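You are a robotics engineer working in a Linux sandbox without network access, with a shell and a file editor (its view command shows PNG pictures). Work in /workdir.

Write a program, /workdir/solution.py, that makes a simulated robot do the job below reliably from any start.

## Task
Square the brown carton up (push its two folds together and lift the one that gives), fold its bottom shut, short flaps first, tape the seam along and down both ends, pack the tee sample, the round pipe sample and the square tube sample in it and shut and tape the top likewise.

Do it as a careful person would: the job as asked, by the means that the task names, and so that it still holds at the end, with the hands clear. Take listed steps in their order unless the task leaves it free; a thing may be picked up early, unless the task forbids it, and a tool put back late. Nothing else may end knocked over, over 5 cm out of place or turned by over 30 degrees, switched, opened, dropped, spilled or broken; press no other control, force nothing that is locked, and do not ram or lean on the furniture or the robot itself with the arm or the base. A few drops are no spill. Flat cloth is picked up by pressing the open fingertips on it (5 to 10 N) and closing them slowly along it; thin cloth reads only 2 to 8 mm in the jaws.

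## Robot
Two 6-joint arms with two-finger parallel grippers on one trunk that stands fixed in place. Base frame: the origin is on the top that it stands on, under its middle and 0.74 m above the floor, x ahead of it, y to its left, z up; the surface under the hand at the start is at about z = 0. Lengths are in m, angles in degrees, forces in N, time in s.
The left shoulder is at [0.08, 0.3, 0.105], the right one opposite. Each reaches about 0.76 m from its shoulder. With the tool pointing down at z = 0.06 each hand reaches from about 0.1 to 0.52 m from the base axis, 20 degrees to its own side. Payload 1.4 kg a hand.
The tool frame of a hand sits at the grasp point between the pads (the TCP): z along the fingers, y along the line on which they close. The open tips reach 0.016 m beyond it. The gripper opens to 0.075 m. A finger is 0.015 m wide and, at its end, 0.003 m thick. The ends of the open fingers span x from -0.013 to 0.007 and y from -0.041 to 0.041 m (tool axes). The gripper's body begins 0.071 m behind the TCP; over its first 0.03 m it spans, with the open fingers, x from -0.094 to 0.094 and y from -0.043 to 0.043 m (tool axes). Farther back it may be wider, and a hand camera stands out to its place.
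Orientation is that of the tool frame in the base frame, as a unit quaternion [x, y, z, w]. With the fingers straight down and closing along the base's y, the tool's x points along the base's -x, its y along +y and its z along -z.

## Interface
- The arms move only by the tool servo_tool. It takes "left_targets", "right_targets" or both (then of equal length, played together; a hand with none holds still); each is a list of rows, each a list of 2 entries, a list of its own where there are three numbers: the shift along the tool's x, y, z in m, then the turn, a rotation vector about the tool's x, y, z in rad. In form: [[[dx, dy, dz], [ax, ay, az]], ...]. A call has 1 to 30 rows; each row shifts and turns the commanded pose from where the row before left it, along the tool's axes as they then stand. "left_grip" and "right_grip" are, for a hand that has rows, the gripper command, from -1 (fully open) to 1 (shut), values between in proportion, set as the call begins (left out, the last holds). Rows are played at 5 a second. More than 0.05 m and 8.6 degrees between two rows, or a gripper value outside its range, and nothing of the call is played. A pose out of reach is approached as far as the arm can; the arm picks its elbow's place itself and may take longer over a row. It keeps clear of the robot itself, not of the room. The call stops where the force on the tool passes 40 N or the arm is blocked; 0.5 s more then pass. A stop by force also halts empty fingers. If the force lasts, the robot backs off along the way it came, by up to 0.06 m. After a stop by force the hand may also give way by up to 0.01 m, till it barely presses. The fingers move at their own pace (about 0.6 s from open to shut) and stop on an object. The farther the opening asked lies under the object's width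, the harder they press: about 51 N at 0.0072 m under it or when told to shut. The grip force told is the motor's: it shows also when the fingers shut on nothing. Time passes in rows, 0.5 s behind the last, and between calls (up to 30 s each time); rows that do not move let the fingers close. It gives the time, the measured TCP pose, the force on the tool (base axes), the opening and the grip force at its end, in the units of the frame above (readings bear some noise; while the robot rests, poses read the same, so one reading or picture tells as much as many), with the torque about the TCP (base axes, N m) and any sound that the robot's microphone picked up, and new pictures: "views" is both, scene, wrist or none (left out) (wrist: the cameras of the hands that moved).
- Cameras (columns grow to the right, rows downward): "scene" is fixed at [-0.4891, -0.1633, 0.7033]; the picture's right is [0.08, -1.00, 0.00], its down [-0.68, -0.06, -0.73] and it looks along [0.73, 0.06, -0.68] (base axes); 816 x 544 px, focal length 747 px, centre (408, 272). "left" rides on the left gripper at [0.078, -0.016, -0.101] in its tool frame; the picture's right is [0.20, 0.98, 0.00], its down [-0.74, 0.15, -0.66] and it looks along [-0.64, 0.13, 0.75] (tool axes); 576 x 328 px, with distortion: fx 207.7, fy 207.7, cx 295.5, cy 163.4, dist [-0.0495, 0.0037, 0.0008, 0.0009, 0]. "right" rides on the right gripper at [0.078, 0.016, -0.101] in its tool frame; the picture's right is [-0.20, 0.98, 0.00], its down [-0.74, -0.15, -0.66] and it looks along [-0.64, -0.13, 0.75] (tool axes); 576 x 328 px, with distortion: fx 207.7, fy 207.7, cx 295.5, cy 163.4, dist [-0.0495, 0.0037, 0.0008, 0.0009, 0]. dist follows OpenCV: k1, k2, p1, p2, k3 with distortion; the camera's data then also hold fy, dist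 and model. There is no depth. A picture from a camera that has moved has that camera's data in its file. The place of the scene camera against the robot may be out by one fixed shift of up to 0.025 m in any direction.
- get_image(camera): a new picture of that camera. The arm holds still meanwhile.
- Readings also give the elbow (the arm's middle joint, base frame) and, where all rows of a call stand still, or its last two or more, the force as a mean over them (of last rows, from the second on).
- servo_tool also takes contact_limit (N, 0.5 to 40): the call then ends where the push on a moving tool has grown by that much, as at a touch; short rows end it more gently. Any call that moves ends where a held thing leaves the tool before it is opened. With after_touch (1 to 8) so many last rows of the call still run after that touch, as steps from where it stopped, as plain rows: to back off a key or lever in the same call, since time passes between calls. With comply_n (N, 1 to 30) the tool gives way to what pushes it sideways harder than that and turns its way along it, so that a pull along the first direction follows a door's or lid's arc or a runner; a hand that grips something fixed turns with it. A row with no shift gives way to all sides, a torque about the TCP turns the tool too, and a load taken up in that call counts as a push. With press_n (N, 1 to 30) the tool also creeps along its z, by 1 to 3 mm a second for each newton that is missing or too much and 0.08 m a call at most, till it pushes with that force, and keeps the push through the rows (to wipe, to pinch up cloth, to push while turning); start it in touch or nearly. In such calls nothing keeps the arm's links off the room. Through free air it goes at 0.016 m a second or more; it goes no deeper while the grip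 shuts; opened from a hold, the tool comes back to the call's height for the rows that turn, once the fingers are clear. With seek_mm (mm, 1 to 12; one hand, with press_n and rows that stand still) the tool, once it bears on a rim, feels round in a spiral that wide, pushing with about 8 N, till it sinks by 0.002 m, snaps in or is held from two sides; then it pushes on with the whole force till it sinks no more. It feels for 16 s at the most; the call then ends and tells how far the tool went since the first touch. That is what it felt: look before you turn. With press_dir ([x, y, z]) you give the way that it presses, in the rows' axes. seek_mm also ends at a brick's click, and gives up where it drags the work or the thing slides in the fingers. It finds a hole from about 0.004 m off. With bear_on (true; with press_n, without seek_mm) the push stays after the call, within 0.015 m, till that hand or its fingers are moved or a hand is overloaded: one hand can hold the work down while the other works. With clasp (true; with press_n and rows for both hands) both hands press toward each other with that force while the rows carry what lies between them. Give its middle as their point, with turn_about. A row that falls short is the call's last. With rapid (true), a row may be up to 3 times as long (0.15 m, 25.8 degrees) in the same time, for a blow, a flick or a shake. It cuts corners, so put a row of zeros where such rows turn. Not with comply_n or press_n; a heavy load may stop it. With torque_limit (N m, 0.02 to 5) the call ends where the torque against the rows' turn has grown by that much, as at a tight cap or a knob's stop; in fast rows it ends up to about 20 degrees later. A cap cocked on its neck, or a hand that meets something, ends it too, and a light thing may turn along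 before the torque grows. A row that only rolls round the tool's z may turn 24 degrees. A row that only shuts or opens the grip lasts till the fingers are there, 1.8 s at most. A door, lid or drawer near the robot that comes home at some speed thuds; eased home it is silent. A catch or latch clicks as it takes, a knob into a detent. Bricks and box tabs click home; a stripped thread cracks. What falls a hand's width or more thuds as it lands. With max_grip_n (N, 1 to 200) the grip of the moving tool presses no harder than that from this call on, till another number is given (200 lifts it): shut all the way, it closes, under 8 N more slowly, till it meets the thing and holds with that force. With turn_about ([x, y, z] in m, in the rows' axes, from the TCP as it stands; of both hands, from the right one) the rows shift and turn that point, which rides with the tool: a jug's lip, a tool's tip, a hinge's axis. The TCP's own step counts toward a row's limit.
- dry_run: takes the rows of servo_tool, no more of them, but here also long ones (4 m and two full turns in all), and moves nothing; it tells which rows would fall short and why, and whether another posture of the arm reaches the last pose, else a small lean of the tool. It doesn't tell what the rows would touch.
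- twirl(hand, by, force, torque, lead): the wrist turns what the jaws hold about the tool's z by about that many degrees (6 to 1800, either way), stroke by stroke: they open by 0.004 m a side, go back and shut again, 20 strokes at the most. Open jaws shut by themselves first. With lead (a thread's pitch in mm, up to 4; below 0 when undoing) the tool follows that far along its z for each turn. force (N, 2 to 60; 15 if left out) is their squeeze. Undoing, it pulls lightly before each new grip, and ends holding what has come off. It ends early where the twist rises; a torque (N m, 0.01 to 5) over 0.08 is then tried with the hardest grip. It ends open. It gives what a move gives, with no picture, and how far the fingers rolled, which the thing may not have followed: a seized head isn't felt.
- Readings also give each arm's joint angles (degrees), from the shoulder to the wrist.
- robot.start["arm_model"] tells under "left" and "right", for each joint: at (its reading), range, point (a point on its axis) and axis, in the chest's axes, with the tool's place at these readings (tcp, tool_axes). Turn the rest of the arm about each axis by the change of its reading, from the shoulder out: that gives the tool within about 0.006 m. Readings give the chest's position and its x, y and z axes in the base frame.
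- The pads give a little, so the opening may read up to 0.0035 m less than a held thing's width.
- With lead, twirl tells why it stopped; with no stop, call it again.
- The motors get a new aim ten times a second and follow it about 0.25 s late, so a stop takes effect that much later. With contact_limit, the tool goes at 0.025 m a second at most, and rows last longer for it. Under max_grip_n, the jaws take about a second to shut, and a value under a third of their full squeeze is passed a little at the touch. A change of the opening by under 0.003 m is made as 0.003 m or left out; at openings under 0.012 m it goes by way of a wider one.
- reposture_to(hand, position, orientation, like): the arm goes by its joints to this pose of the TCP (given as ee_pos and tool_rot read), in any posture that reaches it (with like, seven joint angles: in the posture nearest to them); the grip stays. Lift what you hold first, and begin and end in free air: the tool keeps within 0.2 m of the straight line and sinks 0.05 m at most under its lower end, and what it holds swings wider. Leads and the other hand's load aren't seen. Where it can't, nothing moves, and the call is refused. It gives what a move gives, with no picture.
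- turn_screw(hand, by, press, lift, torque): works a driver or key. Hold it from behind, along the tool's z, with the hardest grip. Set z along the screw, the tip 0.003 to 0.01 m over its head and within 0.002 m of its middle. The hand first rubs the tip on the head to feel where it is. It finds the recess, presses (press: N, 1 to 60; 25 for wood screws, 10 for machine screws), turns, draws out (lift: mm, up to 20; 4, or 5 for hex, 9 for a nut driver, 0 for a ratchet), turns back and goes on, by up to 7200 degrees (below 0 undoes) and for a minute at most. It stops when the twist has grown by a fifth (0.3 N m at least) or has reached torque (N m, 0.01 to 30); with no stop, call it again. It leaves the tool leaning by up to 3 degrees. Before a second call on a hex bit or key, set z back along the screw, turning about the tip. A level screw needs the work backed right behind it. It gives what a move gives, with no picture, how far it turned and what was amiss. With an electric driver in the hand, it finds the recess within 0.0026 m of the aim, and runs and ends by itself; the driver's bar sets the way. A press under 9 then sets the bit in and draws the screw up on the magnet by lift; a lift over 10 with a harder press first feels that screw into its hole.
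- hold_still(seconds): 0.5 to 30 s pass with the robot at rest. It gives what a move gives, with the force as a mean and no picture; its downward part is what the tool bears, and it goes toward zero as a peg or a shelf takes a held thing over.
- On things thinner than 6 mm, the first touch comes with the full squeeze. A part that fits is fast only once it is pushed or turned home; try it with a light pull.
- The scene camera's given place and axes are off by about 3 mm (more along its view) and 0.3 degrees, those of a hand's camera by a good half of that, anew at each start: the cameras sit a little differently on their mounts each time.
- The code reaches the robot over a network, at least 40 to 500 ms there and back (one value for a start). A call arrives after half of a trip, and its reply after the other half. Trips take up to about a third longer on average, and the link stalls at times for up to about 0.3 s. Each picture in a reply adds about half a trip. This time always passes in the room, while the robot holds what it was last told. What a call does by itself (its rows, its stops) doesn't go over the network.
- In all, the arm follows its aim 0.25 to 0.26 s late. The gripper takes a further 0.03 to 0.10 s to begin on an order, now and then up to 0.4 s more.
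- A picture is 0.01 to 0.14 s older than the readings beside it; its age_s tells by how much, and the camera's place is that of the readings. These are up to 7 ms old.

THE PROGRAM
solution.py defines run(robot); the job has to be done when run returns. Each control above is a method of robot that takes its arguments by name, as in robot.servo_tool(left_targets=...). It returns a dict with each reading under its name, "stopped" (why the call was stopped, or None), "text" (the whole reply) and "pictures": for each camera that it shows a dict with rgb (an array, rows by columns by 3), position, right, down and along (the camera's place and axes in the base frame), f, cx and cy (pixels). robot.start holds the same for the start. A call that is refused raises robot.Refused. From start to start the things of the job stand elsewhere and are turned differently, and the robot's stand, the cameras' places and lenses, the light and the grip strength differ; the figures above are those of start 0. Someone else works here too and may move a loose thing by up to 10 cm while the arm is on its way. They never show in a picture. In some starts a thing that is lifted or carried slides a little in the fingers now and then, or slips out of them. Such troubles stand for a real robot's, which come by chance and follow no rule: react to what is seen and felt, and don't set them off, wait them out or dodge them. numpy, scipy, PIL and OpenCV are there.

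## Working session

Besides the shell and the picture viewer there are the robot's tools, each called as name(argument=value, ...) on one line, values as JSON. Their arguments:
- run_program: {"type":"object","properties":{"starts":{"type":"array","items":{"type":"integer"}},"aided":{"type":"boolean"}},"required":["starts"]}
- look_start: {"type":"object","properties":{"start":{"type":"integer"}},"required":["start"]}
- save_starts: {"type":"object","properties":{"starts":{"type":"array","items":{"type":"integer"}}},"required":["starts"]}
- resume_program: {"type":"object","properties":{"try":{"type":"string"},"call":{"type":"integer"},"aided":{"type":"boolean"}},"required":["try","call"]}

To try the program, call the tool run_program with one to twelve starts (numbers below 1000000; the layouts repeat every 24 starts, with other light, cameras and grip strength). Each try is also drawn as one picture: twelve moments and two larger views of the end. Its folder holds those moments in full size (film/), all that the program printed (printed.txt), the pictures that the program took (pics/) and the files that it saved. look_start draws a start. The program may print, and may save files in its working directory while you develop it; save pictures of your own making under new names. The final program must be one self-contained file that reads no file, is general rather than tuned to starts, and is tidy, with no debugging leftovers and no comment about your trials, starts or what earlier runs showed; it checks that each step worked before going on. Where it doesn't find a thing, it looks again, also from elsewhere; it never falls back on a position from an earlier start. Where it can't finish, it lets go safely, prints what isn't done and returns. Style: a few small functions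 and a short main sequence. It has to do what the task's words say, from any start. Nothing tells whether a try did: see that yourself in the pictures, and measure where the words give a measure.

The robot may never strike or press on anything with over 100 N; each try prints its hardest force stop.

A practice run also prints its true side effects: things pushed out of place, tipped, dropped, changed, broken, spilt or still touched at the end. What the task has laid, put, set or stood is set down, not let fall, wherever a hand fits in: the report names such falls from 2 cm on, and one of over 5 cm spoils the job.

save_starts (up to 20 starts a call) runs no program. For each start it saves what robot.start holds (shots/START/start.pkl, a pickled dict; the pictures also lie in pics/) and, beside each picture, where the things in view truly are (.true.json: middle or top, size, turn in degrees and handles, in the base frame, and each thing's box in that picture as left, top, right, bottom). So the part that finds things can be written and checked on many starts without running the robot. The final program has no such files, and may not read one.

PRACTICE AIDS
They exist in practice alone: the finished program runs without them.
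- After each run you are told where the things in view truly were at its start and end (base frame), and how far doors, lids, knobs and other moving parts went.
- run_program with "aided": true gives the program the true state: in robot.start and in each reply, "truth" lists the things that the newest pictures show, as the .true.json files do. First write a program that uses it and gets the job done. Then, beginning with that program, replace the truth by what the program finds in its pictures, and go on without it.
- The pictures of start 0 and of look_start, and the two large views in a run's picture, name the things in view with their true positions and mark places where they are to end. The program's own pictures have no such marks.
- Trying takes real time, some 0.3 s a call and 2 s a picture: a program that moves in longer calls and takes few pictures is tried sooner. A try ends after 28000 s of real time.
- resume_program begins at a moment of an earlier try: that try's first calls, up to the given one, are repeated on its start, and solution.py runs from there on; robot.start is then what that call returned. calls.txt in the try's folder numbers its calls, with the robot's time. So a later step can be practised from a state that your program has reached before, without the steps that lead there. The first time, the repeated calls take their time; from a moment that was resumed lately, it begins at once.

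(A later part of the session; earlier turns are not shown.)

```bash
cd /workdir; cat src/b_see.py src/d_things.py
```

```text
# ---------------------------------------------------------------- seeing

BENCH, CARD, ORANGE, RED, GREEN, PLAIN = range(6)

# How far the readings may be off: for each arm its joints, its foot and its camera, then the scene camera's pose.
DOUBT = V(*[.6, .7, 1.1, 3, 2.2, 3, .002, .002, .005, .002, .002, .003] * 2, .013, .013, .013, .3, .3, .3)
SLOT = {L: 0, R: 12, 'scene': 24}


def white_balance(picture):
    """Gains that give the bench its usual blue, and how much of the bench the picture shows."""
    r, g, b = np.log(cv2.GaussianBlur(np.float32(picture['rgb']), (0, 0), 1.5) + 6).reshape(-1, 3).T
    bench = (r - b < min(np.percentile(r - b, 6) + .15, -.1)) & (r - b > -.75)
    if bench.mean() < .02:
        return 0, np.ones(3)
    return bench.mean(), np.exp(V(-.2 - np.median((r - g)[bench]), 0, .17 - np.median((b - g)[bench])))


class View:
    """A picture, sorted into colours, with what of the robot stands in it."""

    def __init__(self, name, picture, tint, hand=None, joints=None):
        self.name, self.lens, self.hand, self.joints = name, picture, hand, joints
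        axes = np.stack([picture[k] for k in ('right', 'down', 'along')], 1)
        self.read = self.pose = T(picture['position'], Rotation.from_matrix(axes).as_matrix())
        self.rgb = np.float32(picture['rgb'] * tint)
        r, g, b = np.log(cv2.GaussianBlur(self.rgb, (0, 0), .8) + 6).transpose(2, 0, 1)
        tests = (np.minimum(g - r, g - b) > .25, r - b < -.19, r - g > np.maximum(.35, 2.2 * (g - b)), r - b > .74,
                 r - b > .27)
        self.colour = np.select(tests, [GREEN, BENCH, RED, ORANGE, CARD], PLAIN).astype(np.uint8)
        self.robot, self.screens = np.full(r.shape, 9, np.float32), []

    def camera(self, fix):
        """Where the camera truly is, if the readings are off by fix."""
        own = fix[SLOT[self.name]:]
        if self.name == 'scene':
            return shift(self.read, own[:3]) @ T(axes=rot(rad(own[3:6])))
        hand = shift(fk(self.name, self.joints + own[:6]), BUILT[self.name] + own[6:9] - BASE[self.name])
        return hand @ inv(self.hand) @ self.read @ T(own[9:12])

    def mask(self, balls, gap):
        """Notes how far off the robot is in each pixel; a hand's own fingers count as 0."""
        eye, A = self.pose[:3, 3], rad(np.arange(0, 360, 30))
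        for *centre, radius in sorted(balls.tolist(), key=lambda ball: -norm(ball[:3] - eye)):
            if xf(inv(self.pose), centre)[2] > radius:
                ring = xf(T(centre, frame(centre - eye, self.pose[:3, 0])), V(np.cos(A), np.sin(A), 0) * radius)
                cv2.fillConvexPoly(self.robot, np.int32(self.pixels(ring)), norm(centre - eye) - radius / 2)
        for part in hand_hulls(gap) if self.name in BASE else ():
            corners = cv2.convexHull(np.int32(self.pixels(xf(self.hand, part), self.read)))
            cv2.polylines(cv2.fillConvexPoly(self.robot, corners, 0), [corners], True, 0, 9)

    def pixels(self, P, pose=None):
        P, lens = xf(inv(self.pose if pose is None else pose), P), self.lens
        x, y = np.moveaxis(np.clip(P[..., :2] / np.maximum(P[..., 2:], 1e-4), -2.2, 2.2), -1, 0)
        k1, k2, p1, p2, k3 = lens.get('dist', np.zeros(5))
        s = x * x + y * y
        k = 1 + s * (k1 + s * (k2 + s * k3))
        x, y = x * k + 2 * p1 * x * y + p2 * (s + 2 * x * x), y * k + p1 * (s + 2 * y * y) + 2 * p2 * x * y
        return np.stack([lens['f'] * x + lens['cx'] - .5, lens.get('fy', lens['f']) * y + lens['cy'] - .5], -1)

    def at(self, image, uv, beyond=0):
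        u, v = np.moveaxis(np.int32(np.round(uv)), -1, 0)
        within = (u >= 0) & (u < image.shape[1]) & (v >= 0) & (v < image.shape[0])
        return np.where(within, image[v * within, u * within], beyond)

    def hidden(self, P):
        """Which points lie outside the picture, behind the robot or behind one of the solids that screen them."""
        eye = self.pose[:3, 3]
        behind = [entry(*screen, eye, P - eye) < 1 for screen in self.screens]
        return np.any(behind + [self.at(self.robot, self.pixels(P)) < norm(P - eye, axis=-1)], 0)


def entry(normals, offsets, eye, rays):
    """After what part of their length the rays enter a solid."""
    room, slope = offsets - normals @ eye, rays @ normals.T + 1e-12
    enter = np.where(slope < 0, room / slope, 0).max(-1)
    return np.where(enter < np.where(slope > 0, room / slope, np.inf).min(-1), enter, np.inf)


def hand_hulls(gap):
    g = gap / 2
    finger = np.array([(.007, g, .016), (-.003, g + .003, .016), (.007, g + .008, -.008), (.007, g, -.07),
                       (.007, g + .028, -.05), (-.06, g + .028, -.055), (-.06, g, -.055), (-.06, g + .028, -.08)])
    return finger, finger * (1, -1, 1), grid((-.09, -.005), (-.044, .044), (-.068, -.11))


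class Shape:
    """A prism of one colour, with points along its edges."""

    def __init__(self, outline, z0, z1, colour, step):
        A, self.colour = np.array(outline, float), colour
        B = np.roll(A, -1, 0)
        out = (B - A)[:, ::-1] * (1, -1) / norm(B - A, axis=1)[:, None]
        self.normals = np.vstack([np.c_[out, np.zeros(len(A))], Z, -Z])
        self.offsets = np.r_[(out * A).sum(1), z1, -z0]
        edges = [(V(*a, z), V(*b, z)) for a, b in zip(A, B) for z in (z0, z1)] + [(V(*a, z0), V(*a, z1)) for a in A]
        marks = [(a + (b - a) * (i + .5) / n, unit(b - a))
                 for a, b in edges for n in [round(norm(b - a) / step + .1)] for i in range(n)]
        self.points, self.ways = np.swapaxes(marks, 0, 1)


def block(lo, hi, colour, step=.012):
    return Shape([lo[:2], (hi[0], lo[1]), hi[:2], (lo[0], hi[1])], lo[2], hi[2], colour, step)


def drum(x, y, radius, z0, z1, colour, sides=24):
    A = rad(np.arange(sides) * 360 / sides)
    return Shape(np.c_[x + radius * np.cos(A), y + radius * np.sin(A)], z0, z1, colour, 7 * radius / sides)


def marks(shapes, poses):
    return np.concatenate([xf(M, s.points) for s, M in zip(shapes, np.moveaxis(poses, -3, 0))], -2)


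def cast(shapes, poses, eye, P):
    """Colour of the first shape on the way from the eye through each point (-1: none), and how far off it is."""
    depth = np.array([entry(*solid(M, s.normals, s.offsets), eye, P - eye) for s, M in zip(shapes, poses)])
    first = depth.min(0)
    return np.where(first < np.inf, V(*[s.colour for s in shapes])[depth.argmin(0)], -1), first


def outline(view, shapes, poses):
    """The marks that lie on a visible border of colours: numbers, inner colours and outward ways in the picture."""
    P, eye = marks(shapes, poses), view.pose[:3, 3]
    ways = np.concatenate([s.ways @ M[:3, :3].T for s, M in zip(shapes, poses)])
    mine = np.concatenate([[s.colour] * len(s.points) for s in shapes])
    side = np.cross(P - eye, ways)
    side *= (norm(P - eye, axis=1) / view.lens['f'] / (norm(side, axis=1) + 1e-9))[:, None]
    colour, depth = cast(shapes, poses, eye, P + V(-3, -.2, .2, 3)[:, None, None] * side)
    same, here = colour == mine, abs(depth - 1) < .008 / norm(P - eye, axis=1)
    sign = (same[0] & same[1] & here[1] & ~same[2] & ~same[3]) * 1 - (same[3] & same[2] & here[2] & ~same[1] & ~same[0])
    keep = np.flatnonzero(sign)
    keep = keep[~view.hidden(P[keep])]
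    uv = view.pixels(P[keep])
    along = view.pixels(P[keep] + ways[keep] * 1e-3) - uv
    out = along[:, ::-1] * (1, -1) / (norm(along, axis=1)[:, None] + 1e-9)
    out *= np.sign(((view.pixels(P[keep] + side[keep] * sign[keep, None]) - uv) * out).sum(1))[:, None]
    return keep, mine[keep], uv, out


def borders(view, uv, out, mine, reach):
    """How far along the outward ways the colours end, and where they clearly do."""
    t = np.arange(-reach - 5, reach + 6)
    spots = uv[:, None] + t[:, None] * out[:, None]
    inside = (view.at(view.colour, spots, 99) == mine[:, None]) * 1.
    inside[view.at(view.robot, spots) == 0] = .5
    step = sum(np.roll(inside, k, 1) - np.roll(inside, -k, 1) for k in (1, 2, 3, 4))[:, 5:-5]
    i = (step - abs(t[5:-5]) / reach).argmax(1)
    spots = np.float32(uv[:, None] + (t[5 + i, None] + np.arange(-3, 4))[..., None] * out[:, None])
    rgb = cv2.remap(view.rgb, spots, None, cv2.INTER_LINEAR)
    rgb = rgb - .7 * rgb.mean(-1, keepdims=True)
    drop = (rgb[:, 0] - rgb[:, -1])[:, None]
    share = np.clip(((rgb - rgb[:, -1:]) * drop).sum(-1) / ((drop * drop).sum(-1) + 1), 0, 1)
    return t[5 + i] + share.sum(1) - 3.2, step.max(1) >= 3


def refine(views, shapes, place, x, spread, play):
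    """Fits the numbers x, known to within their spread (a covariance), to the outlines in the views.

    place(x) gives the poses of the shapes and of the cameras; play is how far off the outlines may be at first.
    Gives x, its spread and the share of outline met."""
    prior, start, x = inv(spread), x, x.copy()
    for stage in np.geomspace(play, .0015, int(3 * np.log(play / .0015))):
        poses, cameras = place(x)
        found = []
        for view, view.pose in zip(views, cameras):
            keep, mine, uv, out = outline(view, shapes, poses)
            if len(keep):
                reach = int(4 + stage * view.lens['f'] / norm(poses[0][:3, 3] - view.pose[:3, 3]))
                off, clear = borders(view, uv, out, mine, reach)
                found.append((view, keep, out, (uv * out).sum(1) + off, clear, reach))
        if not found:
            return start, spread, 0

        def misses(x):
            poses, cameras = place(x)
            P = marks(shapes, poses)
            return np.concatenate([(view.pixels(P[keep], cameras[views.index(view)]) * out).sum(1) - seen
                                   for view, keep, out, seen, _, _ in found])

        clear = np.concatenate([f[4] for f in found])
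        width = np.concatenate([np.full(len(f[1]), f[5] / 2 - .8) for f in found])
        miss, steps = misses(x), np.sqrt(np.diag(spread)) * 1e-3
        J = np.array([(misses(x + d) - miss) / d.max() for d in np.diag(steps)]).T
        change = np.zeros(len(x))
        for _ in range(6):
            weight = clear / (1 + ((miss + J @ change) / width) ** 2) ** 2 / 4
            known = J.T @ (J * weight[:, None]) + prior
            change = -np.linalg.solve(known, J.T @ (weight * miss) + prior @ (x - start))
        x += change
    return x, inv(known), (clear & (abs(miss + J @ change) < 2)).sum() / (len(miss) + 10)


def suit(views, probes, poses):
    """How well the colours in the views suit a thing at each of the poses. A probe is points and a score per colour."""
    total = np.zeros(len(poses))
    for view in views:
        for points, scores in probes:
            P = xf(poses, points)
            uv = view.pixels(P)
            free = view.at(view.robot, uv) > norm(P - view.pose[:3, 3], axis=-1)
            total += (V(*scores)[view.at(view.colour, uv)] * free).mean(1)
    return total


# ---------------------------------------------------------------- the things

LONG, SHORT, FLAP, WALL = .11, .075, .075, .004     # half sides within the carton, a flap's length, the card
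LYING, BOTTOM_UP, UPRIGHT = 0, .127, .053           # the height of the middle of the walls
SHUT = V(94, 90, 94, 90)
HINGE = V(.0465, .0505, .0465, .0505)               # from the middle of the walls to the hinge of each flap


class Grasp:
    """Jaws that open so far and shut to this width, in the frame S on a thing.

    The hand may vary its place along S, its head, its pitch and its roll by the span."""

    def __init__(self, S, pitch, span, width, opening, aside=0):
        self.S, self.usual, self.span = S, (0, 0, pitch, 0), span
        self.width, self.opening, self.aside = width, opening, aside

    def pose(self, along, head, pitch, roll):
        return self.S @ T(V(along, 0, 0), pointing(head, pitch, roll)) @ T(Y * self.aside)


class Thing:
    """Something on the bench at x (place, turn and what else may vary), with shapes, their poses and colour probes.

    A probe is a set of points with a score each for bench, card, orange, red, green and plain."""
    spread, span, parts = V(.02, .02, 8), V(.13, .13, 30), T()[None]
    home = None                                     # where it was before the robot moved it
    contrast = 1                                    # how much of its outline stands out

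    def __init__(self, *x):
        self.x = V(*x)

    @property
    def pose(self):
        return flat(*self.x[:3])

    def poses(self, x):
        return np.broadcast_to(flat(*x) @ self.parts, (len(self.shapes), 4, 4))

    def solids(self, x):
        return [solid(M, s.normals, s.offsets) for s, M in zip(self.shapes, self.poses(x))]


class Leaflet(Thing):
    name, contrast, parts = 'leaflet', .58, T([(0, -.0965, 0), (0, 0, 0)], rx(V(-26.8, 0)))
    shapes = [block((-.21, 0, 0), (.21, .001, .297), PLAIN, .02),
              block((-.21, -.096, 0), (.21, .096, .001), PLAIN, .02)]
    probes = [(xf(parts[0], grid(np.linspace(-.2, .2, 9), [0], np.linspace(.008, .285, 7))), (-2, .5, .5, 0, -1, .5)),
              (xf(parts[0], grid([-.15, -.05, .05, .15], [0], [.05, .07, .17, .19])), (-1, .8, .8, 0, -1, -.4)),
              (xf(parts[0], grid(np.linspace(-.2, .2, 9), [0], [.008])), (-1, -.5, -1, -1, -1, .4)),
              (grid(np.linspace(-.24, .24, 11), [-.112], [0]), (.7, .3, 0, 0, 0, -.7)),
              (grid([-.235, .235], [-.1, -.08], [0]), (.5, .2, 0, 0, 0, -.5))]

    def solids(self, x):
        return [solid(flat(*x), [X, -X, Z, (0, -.893, .451), (0, .977, .214), -Y], [.21, .21, .266, .087, .094, .097])]


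class Gun(Thing):
    name = 'tape gun'
    shapes = [drum(.038, .01, .053, .005, .053, ORANGE), drum(.038, .01, .037, .005, .055, RED),
              block((-.153, -.028, .015), (-.028, -.006, .043), RED, .008)]
    probes = [(grid(np.linspace(-.145, -.04, 8), [-.017], [.035]), (-.5, -.5, 0, 1, -.5, -.3)),
              (grid([.02, .056], [-.008, .028], [.055]), (-.3, -.3, 0, .6, -.3, -.2)),
              (rz(np.arange(0, 360, 45))[:, :, 0] * .045 + (.038, .01, .052), (-.4, 0, .6, 0, -.4, -.2))]

    balls = np.array([(.141, -.05, .029, .028), (.093, -.021, .029, .03), (.038, .01, .029, .058)]
                     + [(x, -.017, .029, .022) for x in (-.04, -.075, -.11, -.14)])
    weight, span = 4.2, V(.13, .13, 60)

    def solids(self, x):
        return [box(flat(*x), (-.154, -.03, 0), (0, 0, .045)), box(flat(*x), (-.02, -.063, 0), (.154, .063, .058))]

    def grasps(self, upright):
        return [Grasp(T((-.062, -.018, .023), rz(175)), 80, (.008, 1, 15, 28), .022, .06)]


class Carton(Thing):
    """x goes on with the angle of its walls and those of its upper flaps. It lies as long as its height is 0."""
    name, height, lower = 'carton', LYING, np.zeros(4)
    spread = V(.02, .02, 8, 6, 2, 2, 2, 2)
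    shapes = ([block((0, -w, -h), (WALL, w, h), CARD) for w, h in zip((SHORT, LONG) * 2, HINGE)]
              + [block((-WALL / 2, WALL - w, 0), (WALL / 2, w - WALL, FLAP), CARD) for w in (SHORT, LONG) * 4])

    def but(self, pose=None, angle=None, upper=None, **others):
        """A guess at the carton after a change."""
        guess = copy(self)
        guess.x = np.r_[self.x[:3] if pose is None else (*pose[:2, 3], yaw_of(pose)),
                        self.x[3] if angle is None else angle, self.x[4:] if upper is None else upper]
        vars(guess).update(others)
        return guess

    def poses(self, x):
        """Poses of the walls (facing +x, +y, -x, -y), their upper flaps and their lower flaps."""
        side = rz(-x[3])[:, 0] * SHORT
        middle = T(Z * self.height) if self.height else T(ry(-x[3])[:, 0] * SHORT + Z * WALL, rx(-90))
        walls = flat(*x[:3]) @ middle @ T([X * LONG, -side, -X * LONG, side], rz(V(90 - x[3], 90, 270 - x[3], 270)))
        return np.concatenate([walls] + [walls @ T(axes=rx(a)) @ T(V(WALL / 2, 0, HINGE), ry(-bent))
                                         for a, bent in ((0, x[4:]), (180, self.lower))])

    @property
    def probes(self):
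        P = marks(self.shapes, self.poses(np.r_[0, 0, 0, self.x[3:]]))
        middle, half = (P.max(0) + P.min(0)) / 2, (P.max(0) - P.min(0)) / 2
        rim = grid(*[np.linspace(-1, 1, 7)] * 2, [0])
        return [(middle + (P[::len(P) // 70] - middle) * .9, (-1.5, 1, 1, 0, -.5, -.5)),
                (rim[abs(rim).max(1) == 1] * (half + .012) + middle * (1, 1, 0), (.3, -.3, 0, 0, 0, 0))]


class Sample(Thing):
    """A grey piece of metal; half is half its size, and width is what the jaws hold of it."""
    spread, span, weight = V(.015, .015, 15), V(.13, .13, 90), 1

    @property
    def probes(self):
        ring = grid(*[np.linspace(-1, 1, 5)] * 2, [0])
        P = marks(self.shapes, self.poses(np.zeros(3)))
        return [(P[::3] * .8 + Z * .003, (-1, -1, -1, -1, -1, 1)),
                (ring[abs(ring).max(1) == 1] * (self.half + .007), (.5, 0, 0, 0, 0, -.5))]

    @property
    def balls(self):
        return V(V(-1, 0, 1) * (self.half[0] - self.half[1]), 0, self.half[2], self.half[1] + .004)

    def solids(self, x):
        return [box(flat(*x), self.half * (-1, -1, 0), self.half * (1, 1, 2))]

    def grasps(self, upright):
        z, span = (self.half[2] * 2 - .003, (.001, 1, 7, 3)) if upright else (self.half[2] + .007, (.018, 28, 55, 12))
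        return [Grasp(T(Z * z, rz(head)), 90, span, self.width, self.width + .04) for head in (0, 180)]


class Tee(Sample):
    name, half, width = 'tee sample', V(.04, .024, .018), .005
    shapes = [block((-.04, -.024, 0), (.04, .024, .005), PLAIN, .006),
              block((-.04, -.0025, 0), (.04, .0025, .036), PLAIN, .006)]


class Pipe(Sample):
    name, half = 'round pipe sample', V(.024, .024, .019)
    shapes = [drum(0, 0, .024, 0, .038, PLAIN)]

    def grasps(self, upright):
        """Upright, it is taken by its wall."""
        z, *way = (.036, (.0001, 90, 7, 3), .006, .024, .022) if upright else (.026, (.0001, 90, 55, 12), .048, .075)
        return [Grasp(T(Z * z, rz(head - self.x[2])), 90, *way) for head in (0, 180)]


class Tube(Sample):
    name, half, width = 'square tube sample', V(.045, .015, .015), .03
    shapes = [block((-.045, -.015, 0), (.045, .015, .03), PLAIN, .006)]


class Held(Thing):
    """A thing in a hand that is at a known pose; x is by how much it has slipped and turned there."""
    spread = V(.004, .004, .004, 2.5, 6, 2.5)

    def __init__(self, hand, thing, hold):
        super().__init__(*np.zeros(6))
        self.hand, self.shapes, self.hold = hand, thing.shapes, hold

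    def slipped(self, x):
        return T(x[:3], rot(rad(x[3:]))) @ self.hold

    def poses(self, x):
        return np.broadcast_to(self.hand @ self.slipped(x), (len(self.shapes), 4, 4))


def locate(b, thing, views, x, play):
    """Fits the thing's numbers and the robot's misreadings together; gives the share of outline met first."""
    n, strain = len(x), np.zeros(len(DOUBT))
    for h, pushes in b.push.items():
        strain[SLOT[h]:][:9] = sum(norm(force) for force, _ in pushes + b.borne[h]) / 15
    doubt = b.doubt + np.diag(DOUBT * strain) ** 2
    for view in views:
        view.screens = [] if isinstance(thing, (Carton, Leaflet)) else b.solids.get('carton', [])
    x, spread, share = refine(views, thing.shapes, lambda x: (thing.poses(x[:n]), [v.camera(x[n:]) for v in views]),
                              np.r_[x, b.fix], block_diag(np.diag(thing.spread ** 2), doubt), play)
    return share, x[:n], x[n:], spread[n:, n:]


def seek(b, thing, views, span, play):
    """The best fit for the thing within the span around where it was last."""
    fit = locate(b, thing, views, thing.x, play)
    if fit[0] > .7 * thing.contrast and (dist(thing.pose, flat(*fit[1][:3]))[0] < .015 or fit[0] > .7):
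        return fit
    b.align(views)
    span, step, probes = V(*span), np.minimum(V(*span) / 4, (.025, .025, 12)), thing.probes
    x = optimise(lambda *x: suit(views, probes, flat(*x)), thing.x[:3], span, step, int(np.prod(1 + 2 * span / step)))
    return max(fit, locate(b, thing, views, np.r_[x, thing.x[3:]], play), key=lambda fit: fit[0])


def note(b, thing):
    b.solids[thing.name] = thing.solids(thing.x)


def find(b, guesses, views, span=None, play=.02, least=.3):
    """Gives that guess at a thing which the views bear out best, and notes where it is. None if they show none."""
    fits = [(seek(b, guess, views, span or guess.span, play), guess) for guess in guesses]
    (share, x, fix, doubt), thing = max(fits, key=lambda fit: fit[0][0])
    if share < least * thing.contrast:
        return None
    thing.x, thing.share = x, share
    note(b, thing)
    if share > .7 and not b.held and not any(b.push.values()):
        b.correct(fix, doubt)
    return thing
```

```bash
cd /workdir; cat src/e_survey.py src/f_handle.py
```

```text
# ---------------------------------------------------------------- getting to know the bench

CELLS = grid(np.arange(-.2, 1, .005), np.arange(-1, .6, .005), [0]).reshape(-1, 240, 3)


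class Job(Bot):
    """The robot together with what it knows of the things."""

    def __init__(self, robot):
        super().__init__(robot)
        self.leaflet, self.gun = Leaflet(.45, -.05, -60), Gun(.35, -.4, 0)
        self.carton, self.samples = Carton(.2, -.1, -70, 2, 0, 0, 0, 0), {}
        self.first, self.held = self.joints(L), None     # held: a thing and its pose in the right hand
        self.bare = np.zeros(CELLS.shape[:2], bool)      # the cells that were seen as bare bench


def glance(b, h, target, slant=.6, distance=.3, roll=0):
    """A picture of the target, from above and from the arm's own side."""
    b.peer(h, target, unit((target - BASE[h]) * (1, 1, 0)) * slant - Z, distance, roll)
    return b.look(h)


def chart(b, views):
    """Notes where the bench is bare, and takes its far edge behind the leaflet for a wall."""
    b.align(views)
    b.bare = np.any([(v.at(v.colour, v.pixels(CELLS)) == BENCH) & ~v.hidden(CELLS) for v in views], 0)
    broad = cv2.morphologyEx(np.uint8(b.bare), cv2.MORPH_OPEN, np.ones((9, 9))) > 0
    if broad.sum() > 400:
        normals = rz(b.leaflet.x[2] + np.arange(-25, 26))[:, :, 1]
        far = np.percentile(CELLS[broad] @ normals.T, 99.8, axis=0)
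        i = np.argmin(far - normals @ b.leaflet.pose[:3, 3])
        P, r, _, _ = b.balls(L, b.first)
        hull = ConvexHull(CELLS[broad, :2]).equations
        b.bench = solid(T(), np.c_[hull[:, :2], 0 * hull[:, 2]], -hull[:, 2])
        b.solids['wall'] = [solid(T(), [-normals[i]], [-max(far[i] - .03, (P @ normals[i] + r).max() + .002)])]


def covered(view, things):
    """The pixels in which these things stand."""
    image = np.zeros(view.colour.shape, np.uint8)
    for thing in things:
        for shape, M in zip(thing.shapes, thing.poses(thing.x)):
            corners = cv2.convexHull(np.int32(view.pixels(xf(M, shape.points))))
            cv2.polylines(cv2.fillConvexPoly(image, corners, 1), [corners], True, 1, 7)
    return image > 0


def small_things(b, views):
    """Places where something as large as a sample stands on the open bench and belongs to nothing known."""
    P = CELLS + Z * .018
    seen = np.array([~v.hidden(P) & ~v.at(covered(v, (b.leaflet, b.gun, b.carton)), v.pixels(P), True) for v in views])
    full = seen & [v.at(v.colour, v.pixels(P)) != BENCH for v in views]
    known = outside(CELLS[..., None, :] + Z * .002, .008, b.obstacles(['clutter', 'others', 'wall'])) < 0
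    known |= np.min(list(off_stand(CELLS, .05).values()), 0) < 0
    ring = np.float32(abs(norm(grid(*[np.arange(-14, 15)] * 2), axis=1) - 12.5) < 2).reshape(29, 29)
    rough = cv2.filter2D(np.float32(~b.bare & ~known), -1, ring / ring.sum())
    score = cv2.blur(np.float32(full.sum(0) / (seen.sum(0) + .5) * ~known), (7, 7)) - 2 * rough
    score[known | (norm(CELLS - BASE[R], axis=-1) > .9) | (cv2.blur(np.float32(b.bare), (9, 9)) > .95)] = 0
    places = []
    while score.max() > .3 and len(places) < 8:
        places.append(CELLS.reshape(-1, 3)[score.argmax()])
        score[norm(CELLS - places[-1], axis=-1) < .065] = 0
    return places


def identify(b, p, views):
    """Each kind of sample fitted to the thing at p, in the three views that show it from nearest."""
    views = sorted(views, key=lambda view: norm(view.pose[:3, 3] - p) + view.hidden(p[None] + Z * .018)[0])[:3]
    kinds = [kind(*p[:2], 0) for kind in (Tee, Pipe, Tube)]
    for kind in kinds:
        kind.share, kind.x, _, _ = seek(b, kind, views, (.04, .04, 90), .006)
    return kinds


def match(fits):
    """The three samples that fit best, each at a place of its own."""
    choices = [trio for trio in product(*zip(*fits))
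               if all(norm(s.x[:2] - t.x[:2]) > .035 for s, t in combinations(trio, 2))]
    return max(choices, key=lambda trio: sum(sample.share for sample in trio), default=[])


def find_samples(b, views):
    """Looks closely at each small thing on the bench, till the three samples are known."""
    def sure(least):
        return sum(sample.share > least for sample in match(fits)) == 3

    tried, fits = [], []
    for spot in ((.6, -.25), (.45, -.55), (.65, -.45), (.35, -.15), (.25, -.6)):
        with suppress(Blocked):
            views = views + glance(b, R, V(*spot, 0), .5)
        chart(b, views)
        for p in small_things(b, views):
            if not sure(.62) and all(norm(p - q) > .03 for q in tried):
                tried.append(p)
                with suppress(Blocked):
                    views = views + glance(b, R, p + Z * .02, .5, .22)
                fits.append(identify(b, p, views))
        if sure(.55):
            break
    for sample in match(fits):
        if sample.share > .45:
            b.samples[sample.name] = sample
            note(b, sample)
    b.solids['others'] = [box(T(p), (-.03, -.03, 0), (.03, .03, .03)) for p in small_things(b, views)
                          if outside(p[None] + Z * .002, .05, b.obstacles(['clutter'])) > 0]


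def survey(b):
    """Finds the things, and from their pictures learns how far the robot's readings are off."""
    views = [b.view(*item) for item in b.robot.start['pictures'].items()]
    find(b, [b.leaflet], views, (.3, .45, 90), .03)
    chart(b, views)
    b.solids.update(clutter=[solid(T(), [Z], [.06])], leaflet=Thing.solids(b.leaflet, b.leaflet.x))
    for h in BASE:
        b.travel(h, fk(h, np.r_[b.joints(h)[0], -22, 88, 75, 0, 0]))
    b.solids['clutter'] += [(N, d + .015) for N, d in b.leaflet.solids(b.leaflet.x)]
    views += glance(b, L, V(.2, 0, 0)) + glance(b, R, V(.3, -.25, 0), .2) + b.look('scene')
    find(b, [b.carton], views, (.3, .35, 90), .1)
    find(b, [b.leaflet], views, (.1, .1, 20), .03)
    middle = xf(b.carton.pose, X * .075)
    for slant, roll in ((.8, -70), (.5, 70)):
        views += glance(b, L, middle, slant, .3, roll) + glance(b, R, middle + X * .08, slant - .3, .3, roll)
    views += glance(b, R, V(.4, -.5, 0))
    find(b, [b.carton], views[6:], (.3, .35, 90), .04)
    find(b, [b.gun], views, (.35, .4, 180))
    find(b, [b.leaflet], views[3:], (.1, .1, 20))
    find_samples(b, views)
    del b.solids['clutter']
    missing = {kind.name for kind in (Carton, Gun, Tee, Pipe, Tube)} - set(b.solids)
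    if missing:
        raise Trouble('not found: ' + ', '.join(sorted(missing)))


# ---------------------------------------------------------------- handling things

REST = {L: V(-75, -35, 95, 60, 0, 0), R: V(-45, -35, 95, 60, 0, 0)}


def withdraw(b, h):
    b.travel(h, fk(h, REST[h]))


def bring(b, goals, gaps=()):
    """Takes the hands to their goals one after the other, the second first out of the way if need be."""
    for i, (h, goal) in enumerate(goals.items()):
        idle = not i and not b.push[OTHER[h]]
        gap = dict(gaps).get(h)
        if idle and b.room(h, ik(h, goal)[0], list(b.solids), tips=.03) < min(.015, b.fit(h, [goal], ['arm'], None)):
            withdraw(b, OTHER[h])
        try:
            b.travel(h, goal, gap)
        except Blocked:
            if not idle:
                raise
            withdraw(b, OTHER[h])
            b.travel(h, goal, gap)


def see(b, *guesses, least=.6):
    """Finds a thing anew and gives the guess that fits. Where the cameras don't show it, they look from elsewhere."""
    thing, views = guesses[0], b.look()
    middle = xf(thing.pose, Z * (.1 if thing.name == 'carton' else .02))
    for h, slant, roll in ((R, .6, 0), (L, .7, 0), (R, 1, 70), (L, 1, -70), (R, .3, -70), (None, 0, 0)):
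        found = find(b, guesses, views, least=least if h else .4)
        if found:
            return found
        if h and not b.push[h] + b.borne[h] and norm(middle - BASE[h]) < .85:
            with suppress(Blocked):
                views += glance(b, h, middle, slant, .3, roll) + b.look('scene')
    raise Trouble(f'the {thing.name} is not to be seen')


def inspect(b, thing):
    """Finds a small thing anew from close by."""
    with suppress(Blocked):
        b.peer(R, xf(thing.pose, Z * .02), unit((thing.pose[:3, 3] - BASE[R]) * (1, 1, 0)) * .5 - Z, .24)
    see(b, thing)


def approach(b, thing, plan, gaps=()):
    """Brings the hands to the poses of plan(), and does so anew if the thing has been moved meanwhile."""
    for _ in range(4):
        before = thing.pose
        bring(b, plan(), gaps)
        in_view = find(b, [thing], b.look(), least=.5)
        if not in_view:
            see(b, thing, least=.5)
        moved, turned = dist(thing.pose, before)
        if moved < .012 and (wrap(turned, 180) ** 2 < 36 or isinstance(thing, Pipe)):
            return None if in_view else bring(b, plan(), gaps)
    raise Trouble(f'the {thing.name} does not stay put')


def clearance(b, P, skip=()):
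    """How far the points of a thing stay from the robot's stand and from other things."""
    return np.min([g.min(-1) for g in off_stand(P, .012).values()] + [outside(P, 0, b.obstacles(skip))], 0)


def backed(M, by=.03):
    """The tool pose from which to go to M."""
    return shift(M, (Z - M[..., :3, 2]) * by)


def unladen(b, **solids):
    """The robot as it would be with empty hands, and with these obstacles changed."""
    other = copy(b)
    other.load, other.solids = dict.fromkeys(BASE, NOTHING), {**b.solids, **solids}
    return other


def grasp_room(b, thing, M, opening, skip=()):
    return b.fit(R, [M, backed(M)], (thing.name, 'arm', *skip), opening)


def best_grasp(b, thing, upright=False, skip=()):
    """How much room the right hand has to take the thing, by which grasp, and how that is varied."""
    def best(grasp):
        def room(*x):
            return grasp_room(b, thing, thing.pose @ grasp.pose(*x), grasp.opening, skip)

        x = choose(room, grasp.usual, grasp.span, .006 if thing is b.gun else .012)
        return min(room(*x), .012) - .0001 * norm(x - grasp.usual) / 5, grasp, x

    return max(map(best, thing.grasps(upright)), key=lambda choice: choice[0])


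def pick(b, thing, upright=False):
    """Takes the thing with the right hand."""
    def plan():
        choice[:] = _, grasp, x = best_grasp(b, thing, upright)
        return {R: backed(thing.pose @ grasp.pose(*x))}

    choice = []
    approach(b, thing, plan, {R: thing.grasps(upright)[0].opening})
    above, (room, grasp, x) = plan()[R], choice
    print('#grasp', thing.name, I(x * V(1000, 1, 1, 1)), round(float(room), 3))
    if room < -.008:
        raise Blocked(f'no room to take the {thing.name}')
    if dist(above, b.goal[R])[1] > 20:
        bring(b, {R: above})
    M = backed(above, -.03)
    b.move(R, lerp(M, above, .6))
    b.settle(R)
    b.move(R, M, .01)
    b.settle(R)
    b.grip(R, 1)
    b.say('grip', R)
    if abs(b.gap(R) + .001 - grasp.width) > .004:
        raise Trouble(f'the {thing.name} was missed')
    if thing.home is None:
        thing.home = thing.x.copy()
    b.held = thing, inv(grasp.pose(*x * (1, 0, 1, 0)))
    b.load[R] = np.c_[xf(b.held[1], thing.balls[:, :3]), thing.balls[:, 3]]
    b.borne[R] = [(Z * thing.weight, b.load[R][:4, :3].mean(0) * .6 + b.held[1][:3, 3] * .4)]
    del b.solids[thing.name]
    b.move(R, above, .012)


def lower(b, M):
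    """Lowers what the right hand holds till it stands, with the hand at about M."""
    b.move(R, shift(M, Z * .02), .02)
    b.settle(R)
    b.move(R, shift(M, Z * .008), .006)
    b.borne[R] = []
    b.move(R, shift(b.touch(R, M), Z * -.001))
    b.say('set', R)


def release(b, wider):
    """Opens the right hand by so much, and notes where the thing from it is."""
    thing, hold = b.held
    pose = b.pose(R) @ hold
    thing.x = V(*pose[:2, 3], yaw_of(pose))
    b.held, b.load[R], b.borne[R] = None, NOTHING, []
    note(b, thing)
    b.grip(R, jaws(min(b.gap(R) + wider, .075)))


def put(b, pose):
    """Sets what the right hand holds down on the bench."""
    M = pose @ inv(b.held[1])
    bring(b, {R: shift(M, Z * .06)})
    lower(b, M)
    release(b, .035)
    b.move(R, backed(b.goal[R]), .015)


def free_spot(b, usual, span, zone=(), need=lambda pose: 1):
    """A pose on the open bench and outside the zone where the right hand can set what it holds, and the room there."""
    def room(x, y, yaw):
        pose = flat(x, y, yaw)
        P, r = xf(pose, thing.balls[:, :3]), thing.balls[:, 3]
        inland = (b.bench[1] - P[..., :4, :] @ b.bench[0].T).min((-1, -2)) - .045
        return np.minimum(need(pose), np.min([inland, outside(P, r, b.obstacles()) - .01, outside(P, r, zone) + .015,
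                                              grasp_room(bare, thing, pose @ inv(hold), .06)], 0))

    (thing, hold), bare = b.held, unladen(b)
    x = choose(room, usual, span, .012)
    print('#spot', thing.name, I(x * MM), round(float(room(*x)), 3))
    return flat(*x), room(*x)


def within(thing, zone):
    return outside(xf(thing.pose, thing.balls[:, :3]), thing.balls[:, 3], zone) < -.012


def set_aside(b, thing, zone):
    """Moves the thing out of the zone, if it lies there."""
    if within(thing, zone):
        pick(b, thing)
        place = b.pose(R) @ b.held[1]
        put(b, free_spot(b, (*place[:2, 3], yaw_of(place)), (.35, .35, 90), zone)[0])
        see(b, thing, least=.5)
```

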